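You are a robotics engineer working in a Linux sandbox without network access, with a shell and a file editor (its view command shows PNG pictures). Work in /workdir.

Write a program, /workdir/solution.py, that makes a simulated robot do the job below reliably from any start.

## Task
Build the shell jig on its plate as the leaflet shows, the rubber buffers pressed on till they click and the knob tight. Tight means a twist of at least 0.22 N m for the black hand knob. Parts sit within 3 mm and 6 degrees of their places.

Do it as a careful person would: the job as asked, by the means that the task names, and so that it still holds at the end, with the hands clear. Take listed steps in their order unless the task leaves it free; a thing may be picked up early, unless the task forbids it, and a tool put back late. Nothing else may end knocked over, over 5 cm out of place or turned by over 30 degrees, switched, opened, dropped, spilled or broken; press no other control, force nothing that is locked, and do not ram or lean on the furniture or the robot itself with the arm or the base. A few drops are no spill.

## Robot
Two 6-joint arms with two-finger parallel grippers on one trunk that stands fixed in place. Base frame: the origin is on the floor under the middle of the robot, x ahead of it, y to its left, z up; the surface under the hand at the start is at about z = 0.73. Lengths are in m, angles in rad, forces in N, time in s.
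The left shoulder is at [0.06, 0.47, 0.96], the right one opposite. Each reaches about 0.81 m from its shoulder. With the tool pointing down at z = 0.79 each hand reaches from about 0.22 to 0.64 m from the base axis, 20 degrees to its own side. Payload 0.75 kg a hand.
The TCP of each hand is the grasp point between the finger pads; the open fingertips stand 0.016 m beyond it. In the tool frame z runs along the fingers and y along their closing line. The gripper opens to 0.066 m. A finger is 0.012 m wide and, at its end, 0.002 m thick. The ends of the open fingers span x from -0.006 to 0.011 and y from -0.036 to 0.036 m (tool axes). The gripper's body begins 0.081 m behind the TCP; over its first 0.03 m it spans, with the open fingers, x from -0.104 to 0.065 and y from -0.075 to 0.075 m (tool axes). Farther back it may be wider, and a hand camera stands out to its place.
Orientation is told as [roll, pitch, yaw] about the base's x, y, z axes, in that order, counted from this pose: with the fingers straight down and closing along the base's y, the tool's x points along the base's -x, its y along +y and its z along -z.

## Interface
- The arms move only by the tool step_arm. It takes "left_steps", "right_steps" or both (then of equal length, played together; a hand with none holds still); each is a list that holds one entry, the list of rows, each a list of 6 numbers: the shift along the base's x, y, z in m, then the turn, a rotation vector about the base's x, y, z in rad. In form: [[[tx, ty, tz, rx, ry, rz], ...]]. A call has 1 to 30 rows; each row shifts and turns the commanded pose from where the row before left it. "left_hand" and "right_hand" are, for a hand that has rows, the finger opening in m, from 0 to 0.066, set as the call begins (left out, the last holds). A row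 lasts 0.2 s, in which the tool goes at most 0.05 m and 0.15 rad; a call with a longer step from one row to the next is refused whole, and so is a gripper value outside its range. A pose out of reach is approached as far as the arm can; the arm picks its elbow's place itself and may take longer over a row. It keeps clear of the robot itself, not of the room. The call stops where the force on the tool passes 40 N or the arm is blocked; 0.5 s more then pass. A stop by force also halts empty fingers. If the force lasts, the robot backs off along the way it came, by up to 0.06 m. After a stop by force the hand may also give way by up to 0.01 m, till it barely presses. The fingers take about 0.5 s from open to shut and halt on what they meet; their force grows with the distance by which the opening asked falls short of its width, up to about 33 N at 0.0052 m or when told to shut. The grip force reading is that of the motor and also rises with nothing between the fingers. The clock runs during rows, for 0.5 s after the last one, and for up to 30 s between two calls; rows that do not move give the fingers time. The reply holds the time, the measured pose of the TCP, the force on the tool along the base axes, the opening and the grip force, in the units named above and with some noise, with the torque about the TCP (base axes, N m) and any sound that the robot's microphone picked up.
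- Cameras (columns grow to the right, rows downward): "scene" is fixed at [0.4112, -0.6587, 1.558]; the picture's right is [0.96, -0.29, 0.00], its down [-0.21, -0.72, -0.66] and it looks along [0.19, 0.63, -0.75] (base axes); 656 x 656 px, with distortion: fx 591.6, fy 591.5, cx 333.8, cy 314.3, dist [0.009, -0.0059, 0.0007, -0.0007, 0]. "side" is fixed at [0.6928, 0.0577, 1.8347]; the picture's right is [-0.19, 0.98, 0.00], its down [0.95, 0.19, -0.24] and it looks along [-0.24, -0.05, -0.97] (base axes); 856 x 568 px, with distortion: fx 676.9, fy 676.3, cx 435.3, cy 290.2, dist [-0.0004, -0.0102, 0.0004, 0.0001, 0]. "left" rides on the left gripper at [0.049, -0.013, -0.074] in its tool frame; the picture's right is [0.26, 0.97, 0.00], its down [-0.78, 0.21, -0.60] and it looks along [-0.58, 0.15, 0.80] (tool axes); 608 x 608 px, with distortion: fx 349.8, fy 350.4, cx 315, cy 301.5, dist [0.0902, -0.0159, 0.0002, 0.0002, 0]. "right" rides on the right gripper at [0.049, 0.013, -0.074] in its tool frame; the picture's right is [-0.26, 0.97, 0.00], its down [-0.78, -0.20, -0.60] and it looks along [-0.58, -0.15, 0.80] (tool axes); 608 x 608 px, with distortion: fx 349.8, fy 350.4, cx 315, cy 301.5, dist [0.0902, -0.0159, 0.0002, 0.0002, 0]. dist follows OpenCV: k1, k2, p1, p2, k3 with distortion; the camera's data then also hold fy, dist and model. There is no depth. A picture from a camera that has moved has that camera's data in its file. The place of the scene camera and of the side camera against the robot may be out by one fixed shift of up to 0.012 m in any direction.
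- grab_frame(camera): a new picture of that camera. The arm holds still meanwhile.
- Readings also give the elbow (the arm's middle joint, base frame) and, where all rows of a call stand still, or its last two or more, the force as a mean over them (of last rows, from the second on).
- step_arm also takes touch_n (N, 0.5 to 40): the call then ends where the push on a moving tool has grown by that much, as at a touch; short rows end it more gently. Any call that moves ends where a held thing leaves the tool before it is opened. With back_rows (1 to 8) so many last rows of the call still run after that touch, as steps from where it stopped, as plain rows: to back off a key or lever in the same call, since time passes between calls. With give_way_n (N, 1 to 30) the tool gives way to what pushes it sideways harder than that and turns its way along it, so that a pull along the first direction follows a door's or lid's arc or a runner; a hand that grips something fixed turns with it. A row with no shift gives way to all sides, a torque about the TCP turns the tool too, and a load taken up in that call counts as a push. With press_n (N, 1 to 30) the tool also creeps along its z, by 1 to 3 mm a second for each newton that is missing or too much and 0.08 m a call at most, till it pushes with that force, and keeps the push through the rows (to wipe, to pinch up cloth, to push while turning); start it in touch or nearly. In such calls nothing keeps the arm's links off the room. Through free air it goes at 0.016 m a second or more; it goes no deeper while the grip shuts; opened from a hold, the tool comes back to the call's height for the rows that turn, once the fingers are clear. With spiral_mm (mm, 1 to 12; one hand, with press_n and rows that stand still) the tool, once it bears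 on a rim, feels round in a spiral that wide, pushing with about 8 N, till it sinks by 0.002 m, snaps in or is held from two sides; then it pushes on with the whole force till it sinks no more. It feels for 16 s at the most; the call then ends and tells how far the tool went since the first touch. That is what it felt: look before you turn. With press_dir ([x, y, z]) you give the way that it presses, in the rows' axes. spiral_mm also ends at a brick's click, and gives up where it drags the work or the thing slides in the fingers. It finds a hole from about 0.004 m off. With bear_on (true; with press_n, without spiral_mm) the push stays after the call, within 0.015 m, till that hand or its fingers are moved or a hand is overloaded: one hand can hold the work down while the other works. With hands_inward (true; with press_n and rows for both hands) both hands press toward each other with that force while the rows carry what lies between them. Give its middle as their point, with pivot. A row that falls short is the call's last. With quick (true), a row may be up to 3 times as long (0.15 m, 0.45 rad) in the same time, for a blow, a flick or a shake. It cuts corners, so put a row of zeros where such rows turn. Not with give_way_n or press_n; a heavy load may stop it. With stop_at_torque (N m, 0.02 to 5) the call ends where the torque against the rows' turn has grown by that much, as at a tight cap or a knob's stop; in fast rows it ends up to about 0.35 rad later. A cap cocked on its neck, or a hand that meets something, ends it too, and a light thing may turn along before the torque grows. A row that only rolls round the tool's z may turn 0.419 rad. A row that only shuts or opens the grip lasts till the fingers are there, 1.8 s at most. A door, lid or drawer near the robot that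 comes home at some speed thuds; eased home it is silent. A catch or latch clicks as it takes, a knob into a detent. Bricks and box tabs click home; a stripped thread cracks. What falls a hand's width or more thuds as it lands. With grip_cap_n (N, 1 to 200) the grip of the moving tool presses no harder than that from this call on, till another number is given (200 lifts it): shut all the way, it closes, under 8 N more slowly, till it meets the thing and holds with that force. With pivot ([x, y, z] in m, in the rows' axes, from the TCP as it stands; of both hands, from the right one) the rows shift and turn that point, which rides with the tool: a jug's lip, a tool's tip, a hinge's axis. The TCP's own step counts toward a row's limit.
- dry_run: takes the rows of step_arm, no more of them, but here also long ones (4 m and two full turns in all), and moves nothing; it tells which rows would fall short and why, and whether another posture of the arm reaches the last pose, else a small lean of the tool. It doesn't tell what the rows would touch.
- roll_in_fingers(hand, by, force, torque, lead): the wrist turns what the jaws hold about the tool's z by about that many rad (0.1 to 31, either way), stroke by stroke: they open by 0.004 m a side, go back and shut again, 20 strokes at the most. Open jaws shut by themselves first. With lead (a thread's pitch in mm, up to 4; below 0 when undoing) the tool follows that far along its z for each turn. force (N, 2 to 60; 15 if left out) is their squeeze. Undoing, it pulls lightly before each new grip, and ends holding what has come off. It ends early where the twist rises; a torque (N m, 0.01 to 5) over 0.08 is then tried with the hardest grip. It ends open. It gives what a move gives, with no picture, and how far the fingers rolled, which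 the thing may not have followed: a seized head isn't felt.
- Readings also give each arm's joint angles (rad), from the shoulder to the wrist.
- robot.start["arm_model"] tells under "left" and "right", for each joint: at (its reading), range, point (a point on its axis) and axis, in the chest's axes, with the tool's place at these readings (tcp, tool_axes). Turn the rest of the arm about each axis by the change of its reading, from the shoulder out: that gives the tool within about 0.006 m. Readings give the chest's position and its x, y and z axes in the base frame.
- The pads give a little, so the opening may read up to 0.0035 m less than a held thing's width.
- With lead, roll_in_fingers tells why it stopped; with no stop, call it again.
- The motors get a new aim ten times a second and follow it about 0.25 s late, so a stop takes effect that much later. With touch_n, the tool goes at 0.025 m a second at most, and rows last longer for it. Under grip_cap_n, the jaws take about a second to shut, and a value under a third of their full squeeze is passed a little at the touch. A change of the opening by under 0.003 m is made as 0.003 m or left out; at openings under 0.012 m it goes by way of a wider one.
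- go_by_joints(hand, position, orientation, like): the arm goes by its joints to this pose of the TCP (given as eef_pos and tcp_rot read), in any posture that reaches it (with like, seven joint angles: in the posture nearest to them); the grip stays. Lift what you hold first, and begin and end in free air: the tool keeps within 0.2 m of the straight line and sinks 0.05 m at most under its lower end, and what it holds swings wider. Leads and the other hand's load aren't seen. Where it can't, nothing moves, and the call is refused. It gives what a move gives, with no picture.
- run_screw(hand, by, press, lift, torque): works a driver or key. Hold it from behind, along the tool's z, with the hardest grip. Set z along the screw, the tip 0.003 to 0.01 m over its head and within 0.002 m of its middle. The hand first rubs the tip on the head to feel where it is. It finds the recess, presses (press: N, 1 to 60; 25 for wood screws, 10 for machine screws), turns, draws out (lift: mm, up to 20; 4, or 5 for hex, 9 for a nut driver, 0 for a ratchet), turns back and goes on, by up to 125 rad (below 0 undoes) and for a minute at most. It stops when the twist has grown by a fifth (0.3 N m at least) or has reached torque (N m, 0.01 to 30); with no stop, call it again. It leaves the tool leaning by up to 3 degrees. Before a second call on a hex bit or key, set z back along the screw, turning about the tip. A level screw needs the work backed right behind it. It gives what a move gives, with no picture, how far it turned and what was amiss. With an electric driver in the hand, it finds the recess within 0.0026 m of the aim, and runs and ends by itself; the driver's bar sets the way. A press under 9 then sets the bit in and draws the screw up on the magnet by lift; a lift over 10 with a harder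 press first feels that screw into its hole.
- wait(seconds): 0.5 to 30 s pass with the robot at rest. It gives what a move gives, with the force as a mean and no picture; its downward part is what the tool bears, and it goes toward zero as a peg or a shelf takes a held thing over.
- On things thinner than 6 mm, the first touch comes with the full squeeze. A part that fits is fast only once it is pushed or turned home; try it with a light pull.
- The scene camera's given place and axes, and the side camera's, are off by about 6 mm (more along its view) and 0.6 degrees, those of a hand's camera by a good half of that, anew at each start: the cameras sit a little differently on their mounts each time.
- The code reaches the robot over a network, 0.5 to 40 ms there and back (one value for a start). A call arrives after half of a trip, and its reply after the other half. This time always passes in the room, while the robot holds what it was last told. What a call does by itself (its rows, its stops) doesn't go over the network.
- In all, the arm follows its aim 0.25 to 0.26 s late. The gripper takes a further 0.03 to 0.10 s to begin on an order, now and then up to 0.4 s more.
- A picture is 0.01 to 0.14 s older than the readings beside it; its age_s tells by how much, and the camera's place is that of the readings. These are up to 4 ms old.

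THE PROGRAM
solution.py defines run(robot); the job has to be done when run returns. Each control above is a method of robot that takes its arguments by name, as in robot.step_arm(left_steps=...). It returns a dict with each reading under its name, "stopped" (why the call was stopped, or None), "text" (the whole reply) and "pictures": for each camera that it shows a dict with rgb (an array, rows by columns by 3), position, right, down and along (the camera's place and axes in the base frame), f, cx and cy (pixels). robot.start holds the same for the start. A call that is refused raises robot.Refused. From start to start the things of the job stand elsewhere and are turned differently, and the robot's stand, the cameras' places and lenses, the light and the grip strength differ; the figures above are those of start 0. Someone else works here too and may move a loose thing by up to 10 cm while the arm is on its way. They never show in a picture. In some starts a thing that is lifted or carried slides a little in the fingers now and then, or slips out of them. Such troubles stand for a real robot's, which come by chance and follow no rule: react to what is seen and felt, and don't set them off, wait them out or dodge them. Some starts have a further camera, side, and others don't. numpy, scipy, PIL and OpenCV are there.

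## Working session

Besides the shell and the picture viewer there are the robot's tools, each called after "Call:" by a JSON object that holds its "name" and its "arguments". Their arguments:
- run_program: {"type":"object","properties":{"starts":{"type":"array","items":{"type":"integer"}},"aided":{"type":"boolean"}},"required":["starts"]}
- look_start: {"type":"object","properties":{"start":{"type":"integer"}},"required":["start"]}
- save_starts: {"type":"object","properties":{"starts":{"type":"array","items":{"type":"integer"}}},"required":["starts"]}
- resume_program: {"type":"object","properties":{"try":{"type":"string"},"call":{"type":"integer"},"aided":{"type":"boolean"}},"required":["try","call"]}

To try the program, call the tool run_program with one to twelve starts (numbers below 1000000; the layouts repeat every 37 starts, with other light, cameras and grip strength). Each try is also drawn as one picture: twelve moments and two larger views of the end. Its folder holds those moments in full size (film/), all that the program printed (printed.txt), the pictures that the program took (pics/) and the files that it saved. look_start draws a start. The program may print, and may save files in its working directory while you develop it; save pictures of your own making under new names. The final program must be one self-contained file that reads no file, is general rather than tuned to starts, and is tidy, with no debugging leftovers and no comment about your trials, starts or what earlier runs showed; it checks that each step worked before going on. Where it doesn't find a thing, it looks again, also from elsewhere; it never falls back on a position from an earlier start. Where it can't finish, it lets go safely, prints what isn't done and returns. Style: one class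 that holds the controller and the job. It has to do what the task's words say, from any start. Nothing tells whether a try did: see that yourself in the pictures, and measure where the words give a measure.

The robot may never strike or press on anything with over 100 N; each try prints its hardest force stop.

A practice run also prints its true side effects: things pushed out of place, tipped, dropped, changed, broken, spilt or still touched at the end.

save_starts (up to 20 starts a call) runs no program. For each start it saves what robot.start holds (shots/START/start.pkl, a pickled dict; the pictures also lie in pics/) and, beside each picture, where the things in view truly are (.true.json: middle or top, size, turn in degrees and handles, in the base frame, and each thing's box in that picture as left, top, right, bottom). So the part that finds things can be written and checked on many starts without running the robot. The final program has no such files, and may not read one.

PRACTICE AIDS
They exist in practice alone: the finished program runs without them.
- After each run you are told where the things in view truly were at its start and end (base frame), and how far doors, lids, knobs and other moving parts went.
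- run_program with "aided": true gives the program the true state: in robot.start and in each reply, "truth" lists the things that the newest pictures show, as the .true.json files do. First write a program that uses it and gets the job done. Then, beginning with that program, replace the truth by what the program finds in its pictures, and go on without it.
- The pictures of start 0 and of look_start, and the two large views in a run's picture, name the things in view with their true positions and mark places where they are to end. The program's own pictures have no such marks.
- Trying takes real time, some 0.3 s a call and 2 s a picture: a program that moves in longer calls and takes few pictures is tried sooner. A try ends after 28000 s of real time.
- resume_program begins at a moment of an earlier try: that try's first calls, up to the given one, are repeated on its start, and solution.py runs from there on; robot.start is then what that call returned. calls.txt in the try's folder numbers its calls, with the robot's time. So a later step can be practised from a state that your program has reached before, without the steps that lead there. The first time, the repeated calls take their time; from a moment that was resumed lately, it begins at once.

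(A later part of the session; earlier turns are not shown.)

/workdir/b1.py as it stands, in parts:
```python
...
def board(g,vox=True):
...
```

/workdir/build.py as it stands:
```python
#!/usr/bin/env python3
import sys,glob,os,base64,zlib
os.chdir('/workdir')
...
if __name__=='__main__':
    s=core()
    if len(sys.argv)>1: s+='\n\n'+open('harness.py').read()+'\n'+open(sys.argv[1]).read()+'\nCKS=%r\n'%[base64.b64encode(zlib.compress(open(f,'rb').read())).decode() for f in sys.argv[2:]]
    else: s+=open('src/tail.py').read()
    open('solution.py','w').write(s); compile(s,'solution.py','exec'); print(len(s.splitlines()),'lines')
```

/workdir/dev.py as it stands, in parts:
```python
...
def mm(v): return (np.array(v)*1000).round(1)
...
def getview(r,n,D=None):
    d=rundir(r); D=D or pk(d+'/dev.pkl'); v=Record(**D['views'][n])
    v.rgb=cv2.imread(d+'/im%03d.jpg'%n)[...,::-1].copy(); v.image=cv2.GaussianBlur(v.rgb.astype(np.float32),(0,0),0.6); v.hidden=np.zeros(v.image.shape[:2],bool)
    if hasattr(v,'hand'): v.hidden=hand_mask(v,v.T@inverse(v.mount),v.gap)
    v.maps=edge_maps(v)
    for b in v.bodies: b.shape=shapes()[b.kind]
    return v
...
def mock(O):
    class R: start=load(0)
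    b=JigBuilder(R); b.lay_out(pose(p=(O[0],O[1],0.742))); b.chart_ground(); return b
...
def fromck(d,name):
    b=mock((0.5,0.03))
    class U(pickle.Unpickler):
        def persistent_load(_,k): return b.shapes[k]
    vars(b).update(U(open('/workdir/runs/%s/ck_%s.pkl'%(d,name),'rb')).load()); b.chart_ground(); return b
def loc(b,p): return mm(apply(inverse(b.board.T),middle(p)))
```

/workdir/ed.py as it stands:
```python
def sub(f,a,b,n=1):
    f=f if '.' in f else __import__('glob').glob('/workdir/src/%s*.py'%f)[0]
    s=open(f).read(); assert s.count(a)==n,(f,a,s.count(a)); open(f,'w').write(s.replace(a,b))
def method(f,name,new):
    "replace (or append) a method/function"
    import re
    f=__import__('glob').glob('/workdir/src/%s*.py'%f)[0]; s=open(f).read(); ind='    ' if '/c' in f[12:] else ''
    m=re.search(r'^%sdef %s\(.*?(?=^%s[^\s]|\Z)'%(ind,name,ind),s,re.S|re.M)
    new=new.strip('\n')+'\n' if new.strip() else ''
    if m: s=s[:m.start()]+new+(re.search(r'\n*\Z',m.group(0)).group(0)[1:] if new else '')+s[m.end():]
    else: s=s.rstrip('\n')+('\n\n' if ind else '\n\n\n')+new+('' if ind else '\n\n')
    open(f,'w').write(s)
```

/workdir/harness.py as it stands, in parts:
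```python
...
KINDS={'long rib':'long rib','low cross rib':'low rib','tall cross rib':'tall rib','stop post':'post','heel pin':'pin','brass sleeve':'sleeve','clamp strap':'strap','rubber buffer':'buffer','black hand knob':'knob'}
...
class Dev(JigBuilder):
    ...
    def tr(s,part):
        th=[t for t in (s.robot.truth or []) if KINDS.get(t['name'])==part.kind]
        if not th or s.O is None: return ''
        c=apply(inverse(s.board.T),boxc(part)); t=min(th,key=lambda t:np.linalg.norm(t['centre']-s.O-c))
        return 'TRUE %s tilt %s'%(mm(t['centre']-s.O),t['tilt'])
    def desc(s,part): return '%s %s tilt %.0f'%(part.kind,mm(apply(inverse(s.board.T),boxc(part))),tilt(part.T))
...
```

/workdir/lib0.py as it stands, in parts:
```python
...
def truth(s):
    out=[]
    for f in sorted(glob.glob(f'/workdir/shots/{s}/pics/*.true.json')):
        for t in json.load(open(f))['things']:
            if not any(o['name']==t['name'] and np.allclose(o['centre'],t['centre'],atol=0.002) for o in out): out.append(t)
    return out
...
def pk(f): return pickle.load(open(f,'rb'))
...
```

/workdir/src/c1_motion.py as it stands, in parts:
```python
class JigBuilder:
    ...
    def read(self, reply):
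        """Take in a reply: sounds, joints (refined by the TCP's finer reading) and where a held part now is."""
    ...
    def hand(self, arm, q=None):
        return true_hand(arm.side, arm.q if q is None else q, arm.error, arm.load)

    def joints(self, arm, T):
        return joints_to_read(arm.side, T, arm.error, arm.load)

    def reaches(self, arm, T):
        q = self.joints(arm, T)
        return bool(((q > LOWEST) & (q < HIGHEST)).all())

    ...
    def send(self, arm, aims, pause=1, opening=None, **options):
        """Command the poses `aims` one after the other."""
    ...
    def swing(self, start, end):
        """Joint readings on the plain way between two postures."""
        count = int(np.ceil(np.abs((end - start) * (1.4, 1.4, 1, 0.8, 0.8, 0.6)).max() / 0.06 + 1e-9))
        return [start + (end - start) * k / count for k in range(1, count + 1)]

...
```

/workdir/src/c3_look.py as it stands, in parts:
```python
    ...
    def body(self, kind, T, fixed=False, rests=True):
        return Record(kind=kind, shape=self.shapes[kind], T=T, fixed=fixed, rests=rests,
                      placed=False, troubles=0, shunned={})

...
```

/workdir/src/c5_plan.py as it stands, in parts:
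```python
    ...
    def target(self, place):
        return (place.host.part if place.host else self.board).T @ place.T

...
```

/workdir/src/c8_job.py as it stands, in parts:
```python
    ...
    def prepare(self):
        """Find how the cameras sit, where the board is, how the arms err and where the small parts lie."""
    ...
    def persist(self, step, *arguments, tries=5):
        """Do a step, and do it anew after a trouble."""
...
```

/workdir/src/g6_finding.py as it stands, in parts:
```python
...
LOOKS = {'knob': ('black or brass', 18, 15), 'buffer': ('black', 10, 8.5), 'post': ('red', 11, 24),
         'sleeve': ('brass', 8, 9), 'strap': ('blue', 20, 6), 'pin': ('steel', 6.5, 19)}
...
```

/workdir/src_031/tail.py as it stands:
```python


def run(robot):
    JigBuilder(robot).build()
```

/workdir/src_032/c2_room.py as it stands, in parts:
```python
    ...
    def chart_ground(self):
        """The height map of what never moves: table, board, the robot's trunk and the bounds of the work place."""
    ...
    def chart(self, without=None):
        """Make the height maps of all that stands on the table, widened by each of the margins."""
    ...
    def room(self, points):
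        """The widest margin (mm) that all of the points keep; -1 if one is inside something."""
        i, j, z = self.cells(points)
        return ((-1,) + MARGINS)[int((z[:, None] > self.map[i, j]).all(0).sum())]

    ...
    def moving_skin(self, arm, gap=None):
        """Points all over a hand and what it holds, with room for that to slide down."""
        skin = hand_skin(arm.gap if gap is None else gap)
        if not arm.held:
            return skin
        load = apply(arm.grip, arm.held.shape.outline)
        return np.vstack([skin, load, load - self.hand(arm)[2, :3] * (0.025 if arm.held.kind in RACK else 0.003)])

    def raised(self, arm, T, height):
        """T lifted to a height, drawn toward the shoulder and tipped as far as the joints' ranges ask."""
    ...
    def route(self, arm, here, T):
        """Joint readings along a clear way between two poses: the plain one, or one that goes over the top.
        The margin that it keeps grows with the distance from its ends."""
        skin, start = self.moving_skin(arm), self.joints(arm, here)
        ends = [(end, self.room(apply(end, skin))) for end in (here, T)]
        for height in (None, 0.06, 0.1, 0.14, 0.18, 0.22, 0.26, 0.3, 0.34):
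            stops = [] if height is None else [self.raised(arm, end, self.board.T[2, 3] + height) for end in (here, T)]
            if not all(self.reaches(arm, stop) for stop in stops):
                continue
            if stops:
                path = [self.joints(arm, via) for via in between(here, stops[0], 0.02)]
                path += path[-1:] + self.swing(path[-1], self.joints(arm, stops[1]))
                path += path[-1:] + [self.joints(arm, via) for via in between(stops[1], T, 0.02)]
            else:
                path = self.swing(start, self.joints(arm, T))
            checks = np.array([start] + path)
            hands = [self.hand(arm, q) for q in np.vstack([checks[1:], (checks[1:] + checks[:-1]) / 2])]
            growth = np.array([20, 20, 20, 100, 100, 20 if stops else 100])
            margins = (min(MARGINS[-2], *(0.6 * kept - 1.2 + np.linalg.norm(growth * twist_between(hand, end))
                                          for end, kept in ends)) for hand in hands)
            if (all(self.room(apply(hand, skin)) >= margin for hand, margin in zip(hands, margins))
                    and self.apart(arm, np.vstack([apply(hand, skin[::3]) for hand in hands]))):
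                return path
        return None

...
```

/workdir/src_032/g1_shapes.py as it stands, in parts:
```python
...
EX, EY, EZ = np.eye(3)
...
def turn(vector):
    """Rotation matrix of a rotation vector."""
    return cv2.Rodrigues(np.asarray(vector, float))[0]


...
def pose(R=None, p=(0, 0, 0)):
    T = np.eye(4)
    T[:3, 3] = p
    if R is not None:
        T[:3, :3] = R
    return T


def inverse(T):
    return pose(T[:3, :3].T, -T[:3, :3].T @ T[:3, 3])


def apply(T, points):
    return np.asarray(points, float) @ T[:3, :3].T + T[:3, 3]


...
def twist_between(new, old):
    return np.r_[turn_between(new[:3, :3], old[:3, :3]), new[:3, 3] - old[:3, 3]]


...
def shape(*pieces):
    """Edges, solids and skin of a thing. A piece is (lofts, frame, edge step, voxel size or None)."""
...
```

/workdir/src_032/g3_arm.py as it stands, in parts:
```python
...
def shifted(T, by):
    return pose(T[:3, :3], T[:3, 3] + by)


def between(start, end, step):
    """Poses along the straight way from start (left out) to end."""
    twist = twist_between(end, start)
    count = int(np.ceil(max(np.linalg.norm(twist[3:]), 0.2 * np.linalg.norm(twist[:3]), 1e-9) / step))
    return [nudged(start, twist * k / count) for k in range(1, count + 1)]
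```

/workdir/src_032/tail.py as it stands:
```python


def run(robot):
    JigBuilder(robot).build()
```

```bash
cd /workdir && cat > t.py <<'E'
from dev import *
d='runs/032_start263'; D=pk(d+'/dev.pkl'); v=getview(d,20,D); v2=getview(d,21,D)
b=fromck('032_start263','p0'); b.grips=mock((0.5,0.03)).grips
b.bodies=list(v.bodies); b.board=b.bodies[0]; b.chart_ground()
rib=[x for x in b.bodies if x.kind=='long rib'][0]; a=b.left
r=[r for n,k,r in D['log']][51]; a.q=None; b.read(r)
a.held=rib; a.grip=v2.taken; a.load=0.15; rib.T=b.hand(a)@a.grip; b.chart(); print(loc(b,rib),a.q)
here=b.hand(a); skin=b.moving_skin(a)
T=shifted(b.target(b.places[0])@pose(turn(EZ*np.pi))@inverse(a.grip),0.03*EZ); print(b.joints(a,T))
print('kept',b.room(apply(here,skin)),b.room(apply(T,skin)), b.room(apply(here,apply(a.grip,rib.shape.outline))))
for height in (0.14,0.18,0.22,0.26,0.3,0.34):
    stops=[b.raised(a,e,b.board.T[2,3]+height) for e in (here,T)]
    print(height,[b.reaches(a,s) for s in stops],mm(twist_between(stops[0],here)),b.joints(a,stops[0]).round(2))
    path=[b.joints(a,x) for x in between(here,stops[0],0.02)]; n=len(path); path+=b.swing(path[-1],b.joints(a,stops[1]))
    print('   ',n,[b.room(apply(b.hand(a,q),skin)) for q in path]); print('   ',[round(min(12,0.6*b.room(apply(here,skin))-1.2+np.linalg.norm(np.array([20,20,20,100,100,20])*twist_between(b.hand(a,q),here)))) for q in path])
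E
python3 t.py
```

```text
[ -8.  344.4 107.3] [-0.14556542  0.84864265  0.87552882 -0.13823046  1.80012077 -0.171     ]
[-0.58043034  0.94395288  0.68997751 -0.44358433  1.22385992 -2.10094555]
kept -1 -1 16
0.14 [True, True] [-0. -0.  0.  0. -0. -0.] [-0.15  0.85  0.88 -0.14  1.8  -0.17]
    1 [-1, -1, -1, -1, -1, -1, -1, -1, -1, -1, -1, -1, -1, -1, -1, -1, -1, -1, -1, -1, -1]
    [-2, 0, 3, 5, 7, 9, 12, 12, 12, 12, 12, 12, 12, 12, 12, 12, 12, 12, 12, 12, 12]
0.18 [True, True] [-0.  -0.   0.   0.  -0.  34.7] [-0.15  0.83  0.8  -0.14  1.9  -0.18]
    2 [5, 16, 8, -1, -1, -1, -1, -1, -1, -1, -1, -1, -1, 1, 3, 8, 12, 12, 16, 16, 16, 16]
    [-1, -1, 0, 3, 5, 7, 9, 12, 12, 12, 12, 12, 12, 12, 12, 12, 12, 12, 12, 12, 12, 12]
0.22 [True, True] [ -6.  -33.9   2.7   6.2  -1.3  71.9] [-0.15  0.83  0.66 -0.15  2.   -0.19]
    4 [5, 16, 16, 16, 8, -1, -1, -1, -1, -1, -1, -1, -1, 0, 5, 12, 16, 16, 16, 16, 16, 16, 16, 16]
    [-1, -1, -1, 0, 1, 3, 5, 7, 10, 12, 12, 12, 12, 12, 12, 12, 12, 12, 12, 12, 12, 12, 12, 12]
0.26 [True, True] [ -24.9 -133.3   11.2   15.1   -3.5  105.1] [-0.15  0.8   0.59 -0.15  2.   -0.2 ]
    6 [3, 16, 16, 16, 16, 16, 3, -1, -1, -1, -1, -1, -1, -1, 3, 12, 16, 16, 16, 16, 16, 16, 16, 16, 16, 16, 16]
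    [-1, -1, 0, 1, 1, 2, 3, 4, 6, 8, 10, 12, 12, 12, 12, 12, 12, 12, 12, 12, 12, 12, 12, 12, 12, 12, 12]
0.3 [True, True] [ -36.3 -189.7   16.4    6.4   -2.   142. ] [-0.14  0.7   0.62 -0.15  2.   -0.2 ]
    8 [3, 16, 16, 16, 16, 16, 16, 16, 16, 16, 8, -1, -1, 3, 12, 16, 16, 16, 16, 16, 16, 16, 16, 16, 16, 16, 16, 16, 16]
    [-1, -1, 0, 1, 1, 2, 2, 3, 4, 5, 7, 8, 10, 12, 12, 12, 12, 12, 12, 12, 12, 12, 12, 12, 12, 12, 12, 12, 12]
0.34 [True, True] [ -54.5 -272.8   24.6    3.2   -1.9  178.8] [-0.14  0.64  0.6  -0.16  2.   -0.21]
    9 [5, 16, 16, 16, 16, 16, 16, 16, 16, 16, 16, 16, 16, 16, 16, 16, 16, 16, 16, 16, 16, 16, 16, 16, 16, 16, 16, 16, 16, 16]
    [-1, 0, 0, 1, 2, 3, 3, 4, 5, 5, 6, 8, 9, 11, 12, 12, 12, 12, 12, 12, 12, 12, 12, 12, 12, 12, 12, 12, 12, 12]
```

```bash
cd /workdir && python3 - <<'E'
from ed import *
sub('c2',"(None, 0.06, 0.1, 0.14, 0.18, 0.22, 0.26, 0.3, 0.34)","(None, *np.arange(0.06, 0.43, 0.04))")
E
cat > e11.py <<'E'
CAP=2400
def main(b):
    import types,os
    rng=np.random.default_rng(int(abs(b.reading['left_eef_pos'][0]*1e4+b.reading['right_eef_pos'][1]*1e7)))
    b.prepare()
    for t in b.robot.start0:
        k=KINDS.get(t['name'])
        if k in LOOKS:
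            p=b.body(k,pose(turn(EZ*np.radians(t.get('turn',0) or 0)),apply(b.board.T,np.array(t['centre'])-b.O)-EZ*(t['size'][2]/2 if k not in('post','pin') else 0.02))); p.far=0.3; p.score=0.7; b.bodies.append(p)
    st=Record(drop=False)
    drive0=b.drive; hover0=b.hover; find0=b.find_rib
    def hover(hold,height):
        st.now=st.drop; st.drop=False
        try: hover0(hold,height)
        finally: st.now=False
    def drive(arm,path,**k):
        if getattr(st,'now',False) and arm.held:
            st.now=False; n=int(len(path)*rng.uniform(0.25,1.0))+1
            drive0(arm,path[:n],pause=0,**{}); b.send(arm,[],pause=4,opening=0.03); b.send(arm,[],pause=4,opening=0)
            b.p('*** TEST DROP',n,len(path),b.desc(arm.held)); raise RuntimeError('test drop')
        return drive0(arm,path,**k)
    def find(rib):
        r=find0(rib); b.p('*** FOUND',b.desc(rib),'normal',rib.T[:3,1].round(2),'crown',rib.T[:3,2].round(2),b.tr(rib)); b.checkpoint('f%d'%b.robot.n); return r
    b.hover=hover; b.drive=drive; b.find_rib=find
    ck=b.checkpoint
    def checkpoint(name):
        keep={k:vars(b).pop(k) for k in('hover','drive','find_rib','checkpoint')}; ck(name); vars(b).update(keep)
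    b.checkpoint=checkpoint
    first=rng.integers(0,4)
    for k,place in enumerate(b.places[:5]):
        st.drop=k>=first
        b.persist(b.fill,place)
E
python3 - <<'E'
from lib0 import *
print(truth(0)[0] if isinstance(truth(0),list) else list(truth(0).items())[:1])
E
./build.py e11.py
```

```text
{'name': 'long rib', 'centre': [0.51, 0.418, 0.812], 'size': [0.242, 0.012, 0.141], 'yaw': 0.0, 'tilt': 0, 'foot_top_z': [0.742, 0.883], 'box': [559, 308, 637, 513]}
2236 lines
```

```bash
cd /workdir && ls && cat e11.py && wc -l src/*.py
```

```text
G.pkl
a1.py
a2.py
a3.py
a4.py
b1.py
b2.py
b3.py
ba.py
ba2.py
ba3.py
base.py
bufstat.py
build.py
cams.pkl
cams2.pkl
cams7.pkl
cl.py
dev.py
drv.py
e1.py
e10.py
e11.py
e2.py
e3.py
e4.py
e5.py
e6.py
e7.py
e8.py
e9.py
ed.py
fing.pkl
fr.py
harness.py
kin.py
l1.txt
l2.txt
lg.sh
lib0.py
lint.py
m1.py
m2.py
meas.py
near.py
p1.py
p10.py
p11.py
p12.py
p2.py
p3.py
p4.py
p5.py
p6.py
p7.py
p8.py
p9.py
pics
r1.pkl
r2.pkl
runs
sh.py
shots
solution.py
sp.py
src
src_026
src_029
src_030
src_031
src_032
start0
t.py
t2.py
t_fb.py
t_r30.py
t_reach.py
t_sl.py
t_stop.py
t_sweep.py
v
CAP=2400
def main(b):
    import types,os
    rng=np.random.default_rng(int(abs(b.reading['left_eef_pos'][0]*1e4+b.reading['right_eef_pos'][1]*1e7)))
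    b.prepare()
    for t in b.robot.start0:
        k=KINDS.get(t['name'])
        if k in LOOKS:
            p=b.body(k,pose(turn(EZ*np.radians(t.get('turn',0) or 0)),apply(b.board.T,np.array(t['centre'])-b.O)-EZ*(t['size'][2]/2 if k not in('post','pin') else 0.02))); p.far=0.3; p.score=0.7; b.bodies.append(p)
    st=Record(drop=False)
    drive0=b.drive; hover0=b.hover; find0=b.find_rib
    def hover(hold,height):
        st.now=st.drop; st.drop=False
        try: hover0(hold,height)
        finally: st.now=False
    def drive(arm,path,**k):
        if getattr(st,'now',False) and arm.held:
            st.now=False; n=int(len(path)*rng.uniform(0.25,1.0))+1
            drive0(arm,path[:n],pause=0,**{}); b.send(arm,[],pause=4,opening=0.03); b.send(arm,[],pause=4,opening=0)
            b.p('*** TEST DROP',n,len(path),b.desc(arm.held)); raise RuntimeError('test drop')
        return drive0(arm,path,**k)
    def find(rib):
        r=find0(rib); b.p('*** FOUND',b.desc(rib),'normal',rib.T[:3,1].round(2),'crown',rib.T[:3,2].round(2),b.tr(rib)); b.checkpoint('f%d'%b.robot.n); return r
    b.hover=hover; b.drive=drive; b.find_rib=find
    ck=b.checkpoint
    def checkpoint(name):
        keep={k:vars(b).pop(k) for k in('hover','drive','find_rib','checkpoint')}; ck(name); vars(b).update(keep)
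    b.checkpoint=checkpoint
    first=rng.integers(0,4)
    for k,place in enumerate(b.places[:5]):
        st.drop=k>=first
        b.persist(b.fill,place)
   157 src/c1_motion.py
   128 src/c2_room.py
   110 src/c3_look.py
   195 src/c4_parts.py
   164 src/c5_plan.py
   173 src/c6_handle.py
    70 src/c7_knob.py
   198 src/c8_job.py
   141 src/g1_shapes.py
   189 src/g2_view.py
   112 src/g3_arm.py
   157 src/g4_things.py
     9 src/g5_const.py
   126 src/g6_finding.py
   135 src/g7_grips.py
    16 src/head.py
     4 src/tail.py
  2084 total
```

```bash
cd /workdir && cat harness.py && cat build.py && cat lg.sh
```

```text
import sys,pickle,time,traceback,copy
np.set_printoptions(linewidth=200,suppress=True)
KINDS={'long rib':'long rib','low cross rib':'low rib','tall cross rib':'tall rib','stop post':'post','heel pin':'pin','brass sleeve':'sleeve','clamp strap':'strap','rubber buffer':'buffer','black hand knob':'knob'}
LOG=open('log.txt','w'); CAP=9000
def log(*a): print(*a,file=LOG,flush=True)
class Spy:
    def __init__(s,r): s.r=r; s.start=r.start; s.Refused=r.Refused; s.n=0; s.np=0; s.log=[]; s.truth=r.start.get('truth'); s.t0=time.time(); s.tr=0; s.start0=s.truth
    def __getattr__(s,name):
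        f=getattr(s.r,name)
        def g(**k):
            if time.time()-s.t0>CAP: raise KeyboardInterrupt('time cap')
            t=time.time(); x=f(**k); s.tr+=time.time()-t; s.n+=1
            if name=='grab_frame': s.np+=1; s.pic=x['pictures'][k['camera']]
            if x.get('truth'): s.truth=x['truth']
            s.log.append((name,k,{a:b for a,b in x.items() if a not in('pictures','truth')}))
            if x.get('stopped'): log('   STOPPED',s.n,x['stopped'])
            for l in x.get('text','').split('\n'):
                if any(w in l.lower() for w in('sound','microphone','click','thud','heard')): log('   SOUND',s.n,l)
            return x
        return g
def mm(v): return str((np.array(v)*1000).round(1).tolist()).replace(',','')
def showh(h,b):
    T=h.T@h.H; R=T[:3,:3]
    return '%s cost %.1f pad %s rel %.0f lean %.0f skew %.0f cam %s open %.0f q %s%s'%(h.arm.side,h.cost,mm(apply(h.H,PAD)),np.degrees(np.arccos(-h.H[2,2])),np.degrees(np.arccos(-R[2,2])),np.degrees(np.arcsin(R[2,1])),'under' if R[2,0]<=0 else 'over',h.opening*1000,b.joints(h.arm,T).round(2),' perch'*bool(h.perch))
def light(b):
    return Record(**{k:(v.copy() if isinstance(v,np.ndarray) else v) for k,v in vars(b).items() if k!='shape'})
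def tilt(T): return np.degrees(np.arccos(np.clip(T[2,2],-1,1)))
def boxc(part): return apply(part.T,(part.shape.outline.max(0)+part.shape.outline.min(0))/2)
class Dev(JigBuilder):
    def __init__(s,robot):
        super().__init__(Spy(robot)); s.views=[]; s.drives=[]
        lo=[t['centre'] for t in s.robot.start0 or [] if t['name']=='tall cross rib']
        s.O=np.array([lo[0][0]+0.01,lo[0][1]-0.259,0.742]) if lo else None
    def p(s,*a): log('[%d %.0fs]'%(s.robot.n,time.time()-s.robot.t0),*a)
    def picture(s,camera):
        v=super().picture(camera); v.n=len(s.views); v.cam=camera; v.call=s.robot.n; v.truth=s.robot.truth; s.flush(); s.views.append(v)
        cv2.imwrite('im%03d.jpg'%v.n,s.robot.pic['rgb'][...,::-1],[cv2.IMWRITE_JPEG_QUALITY,97,cv2.IMWRITE_JPEG_SAMPLING_FACTOR,cv2.IMWRITE_JPEG_SAMPLING_FACTOR_444]); return v
    def flush(s):
        if s.views and not hasattr(s.views[-1],'bodies'): s.note(s.views[-1])
        for v in s.views[:-2]: v.image=v.masks=v.maps=v.hidden=None
    def note(s,v):
        v.bodies=[light(b) for b in s.bodies]
        for a in s.arms:
            if a.side==v.cam and a.mount is not None: v.hand=s.hand(a); v.gap=a.gap; v.q=a.q.copy(); v.load=a.load; v.mount=a.mount; v.grip=a.grip; v.taken=a.taken
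    def look(s,arm):
        T=s.hand(arm); v=super().look(arm); d=twist_between(s.hand(arm),T); s.p('look',arm.side,'im',v.n,'score %.2f'%v.score,'corr',mm(d)); return v
    def see_held(s,arm,view):
        g=arm.grip.copy(); r=super().see_held(arm,view); s.p('  held','%.2f'%r,'grip',mm(twist_between(arm.grip@pose(p=apply(inverse(g),PAD)),g@pose(p=apply(inverse(g),PAD)))),s.desc(arm.held),s.tr(arm.held)); return r
    def tr(s,part):
        th=[t for t in (s.robot.truth or []) if KINDS.get(t['name'])==part.kind]
        if not th or s.O is None: return ''
        c=apply(inverse(s.board.T),boxc(part)); t=min(th,key=lambda t:np.linalg.norm(t['centre']-s.O-c))
        return 'TRUE %s tilt %s'%(mm(t['centre']-s.O),t['tilt'])
    def desc(s,part): return '%s %s tilt %.0f'%(part.kind,mm(apply(inverse(s.board.T),boxc(part))),tilt(part.T))
    def follow(s,view,part,*a):
        T=part.T.copy(); r=super().follow(view,part,*a); s.p('  follow',r,mm(twist_between(part.T,T)),s.desc(part),s.tr(part)); return r
    def examine(s,part):
        r=super().examine(part); s.p('examine',r,s.desc(part),'rests',part.rests,s.tr(part)); return r
    def seek(s,*a,**k):
        s.p('seek',a[0]); super().seek(*a,**k); s.p('sought; missing',s.missing())
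        for p in s.loose(None if len(a[0])>1 else a[0][0]): log('     ',s.desc(p),'%.2f'%p.score)
    def next_move(s,part,goals):
        t=time.time(); r=super().next_move(part,goals); s.p('PLAN %.0fs'%(time.time()-t),s.desc(part),'\n     take',showh(r[0],s),'\n     put ',showh(r[2],s),'at',mm(apply(inverse(s.board.T),r[2].T[:3,3])),'tilt %.0f'%tilt(r[2].T)); return r
    def pick(s,part,hold):
        try: super().pick(part,hold)
        finally: s.p('picked',part.kind,'gap',hold.arm.gap)
    def push(s,arm,point,force,*a):
        T=s.hand(arm); super().push(arm,point,force,*a); s.p('    push',force,'moved',mm(twist_between(s.hand(arm),T)),'F',s.reading[arm.side+'_contact_force'],'gap',arm.gap)
    def lower(s,arm,target,height,points,*a,**k):
        n=s.robot.n; r=super().lower(arm,target,height,points,*a,**k); s.p('  lower to',mm(height),r,'calls',s.robot.n-n,'off',mm(twist_between(arm.held.T,shifted(target,height*EZ)))); return r
    def send(s,arm,*a,**k):
        s.flush(); return super().send(arm,*a,**k)
    def drive(s,arm,path,**k):
        q0=arm.q.copy(); super().drive(arm,path,**k)
        s.drives.append(Record(side=arm.side,n=s.robot.n,q0=q0,goal=path[-1],q=arm.q.copy(),aim=joints_for(arm.side,arm.aim),trim=arm.trim.copy(),way=arm.way,load=arm.load,k=k,rows=len(path),F=s.reading[arm.side+'_contact_force'],M=s.reading[arm.side+'_moment']))
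    def arrive(s,arm,T,*a,**k):
        n=s.robot.n; super().arrive(arm,T,*a,**k); s.p('  arrive',s.robot.n-n,'to',mm(twist_between(s.hand(arm),T)))
    def fill(s,pl):
        k=[p is pl for p in s.places].index(True); s.p('=== PLACE',k,pl.kind)
        super().fill(pl); s.checkpoint('p%d'%k)
    def recover(s):
        e=sys.exc_info()[1]; s.p('!!! TROUBLE',e,[f.name for f in traceback.extract_tb(e.__traceback__) if f.name!='persist'][::1][-9:] if e else ''); super().recover(); s.p('recovered')
    def sits(s,arm,pl):
        r=super().sits(arm,pl); s.p('  sits',r,mm(s.misfit(pl.part,pl))); return r
    def stroke(s,hold,a,e,*k,**o):
        r=super().stroke(hold,a,e,*k,**o)
        if e>a: s.tw=getattr(s,'tw','')+' %.2f/%.1f'%(r,hold.arm.gap*1000)
        return r
    def wind(s,hold,*a):
        s.tw=''; r=super().wind(hold,*a); s.p('  wind',mm(hold.height),a[0],r,s.tw); return r
    def observe(s,hold):
        T=hold.T; super().observe(hold)
        if hold.host: s.p('  peg moved',mm(hold.T[:3,3]-T[:3,3]))
    def dump(s):
        s.flush()
        pickle.dump(dict(views=[{k:x for k,x in vars(v).items() if k not in('image','hidden','masks','maps')} for v in s.views],drives=s.drives,log=s.robot.log,errors=[a.error for a in s.arms]),open('dev.pkl','wb'))
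        print('real %.0f s, of it robot %.0f s, calls %d, pictures %d, sim %.0f s'%(time.time()-s.robot.t0,s.robot.tr,s.robot.n,s.robot.np,s.reading['time_s']),'MB',__import__('resource').getrusage(0).ru_maxrss//1024)
    def checkpoint(s,name):
        st={k:v for k,v in vars(s).items() if k not in('robot','shapes','grips','map','views','drives','reading','ground')}
        class P(pickle.Pickler):
            def persistent_id(_,o): return next((k for k,x in s.shapes.items() if x is o),None)
        with open('ck_%s.pkl'%name,'wb') as f: P(f).dump(st)
        s.p('CHECKPOINT',name)
    def restore(s):
        import io,base64,zlib
        class U(pickle.Unpickler):
            def persistent_load(_,k): return s.shapes[k]
        sts=[U(io.BytesIO(zlib.decompress(base64.b64decode(d)))).load() for d in CKS]
        st=min(sts,key=lambda st:sum(np.abs(a.q-c.q).sum() for a,c in zip(st['arms'],s.arms)))
        log('restore',sum(np.abs(a.q-c.q).sum() for a,c in zip(st['arms'],s.arms)))
        vars(s).update(st); s.chart_ground()
        s.read(s.robot.start)
def run(robot):
    b=Dev(robot)
    try: main(b)
    except BaseException as e: traceback.print_exc(file=LOG); print('EXC',repr(e))
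    b.dump()
#!/usr/bin/env python3
import sys,glob,os,base64,zlib
os.chdir('/workdir')
def txt(f): return open(f).read().strip('\n')
def core(): return '\n\n\n'.join([txt(f) for f in ['src/head.py']+sorted(glob.glob('src/g*.py'))]+['\n\n'.join(txt(f) for f in sorted(glob.glob('src/c*.py')))])+'\n'
if __name__=='__main__':
    s=core()
    if len(sys.argv)>1: s+='\n\n'+open('harness.py').read()+'\n'+open(sys.argv[1]).read()+'\nCKS=%r\n'%[base64.b64encode(zlib.compress(open(f,'rb').read())).decode() for f in sys.argv[2:]]
    else: s+=open('src/tail.py').read()
    open('solution.py','w').write(s); compile(s,'solution.py','exec'); print(len(s.splitlines()),'lines')
#!/bin/bash
# lg.sh run start [tail n]
grep -v '^  File\|^    [a-z~^]\|^Traceback\|^               ' $(ls -d runs/$1_start$2)/log.txt | cut -c1-${W:-190} | tail -${3:-30}
```

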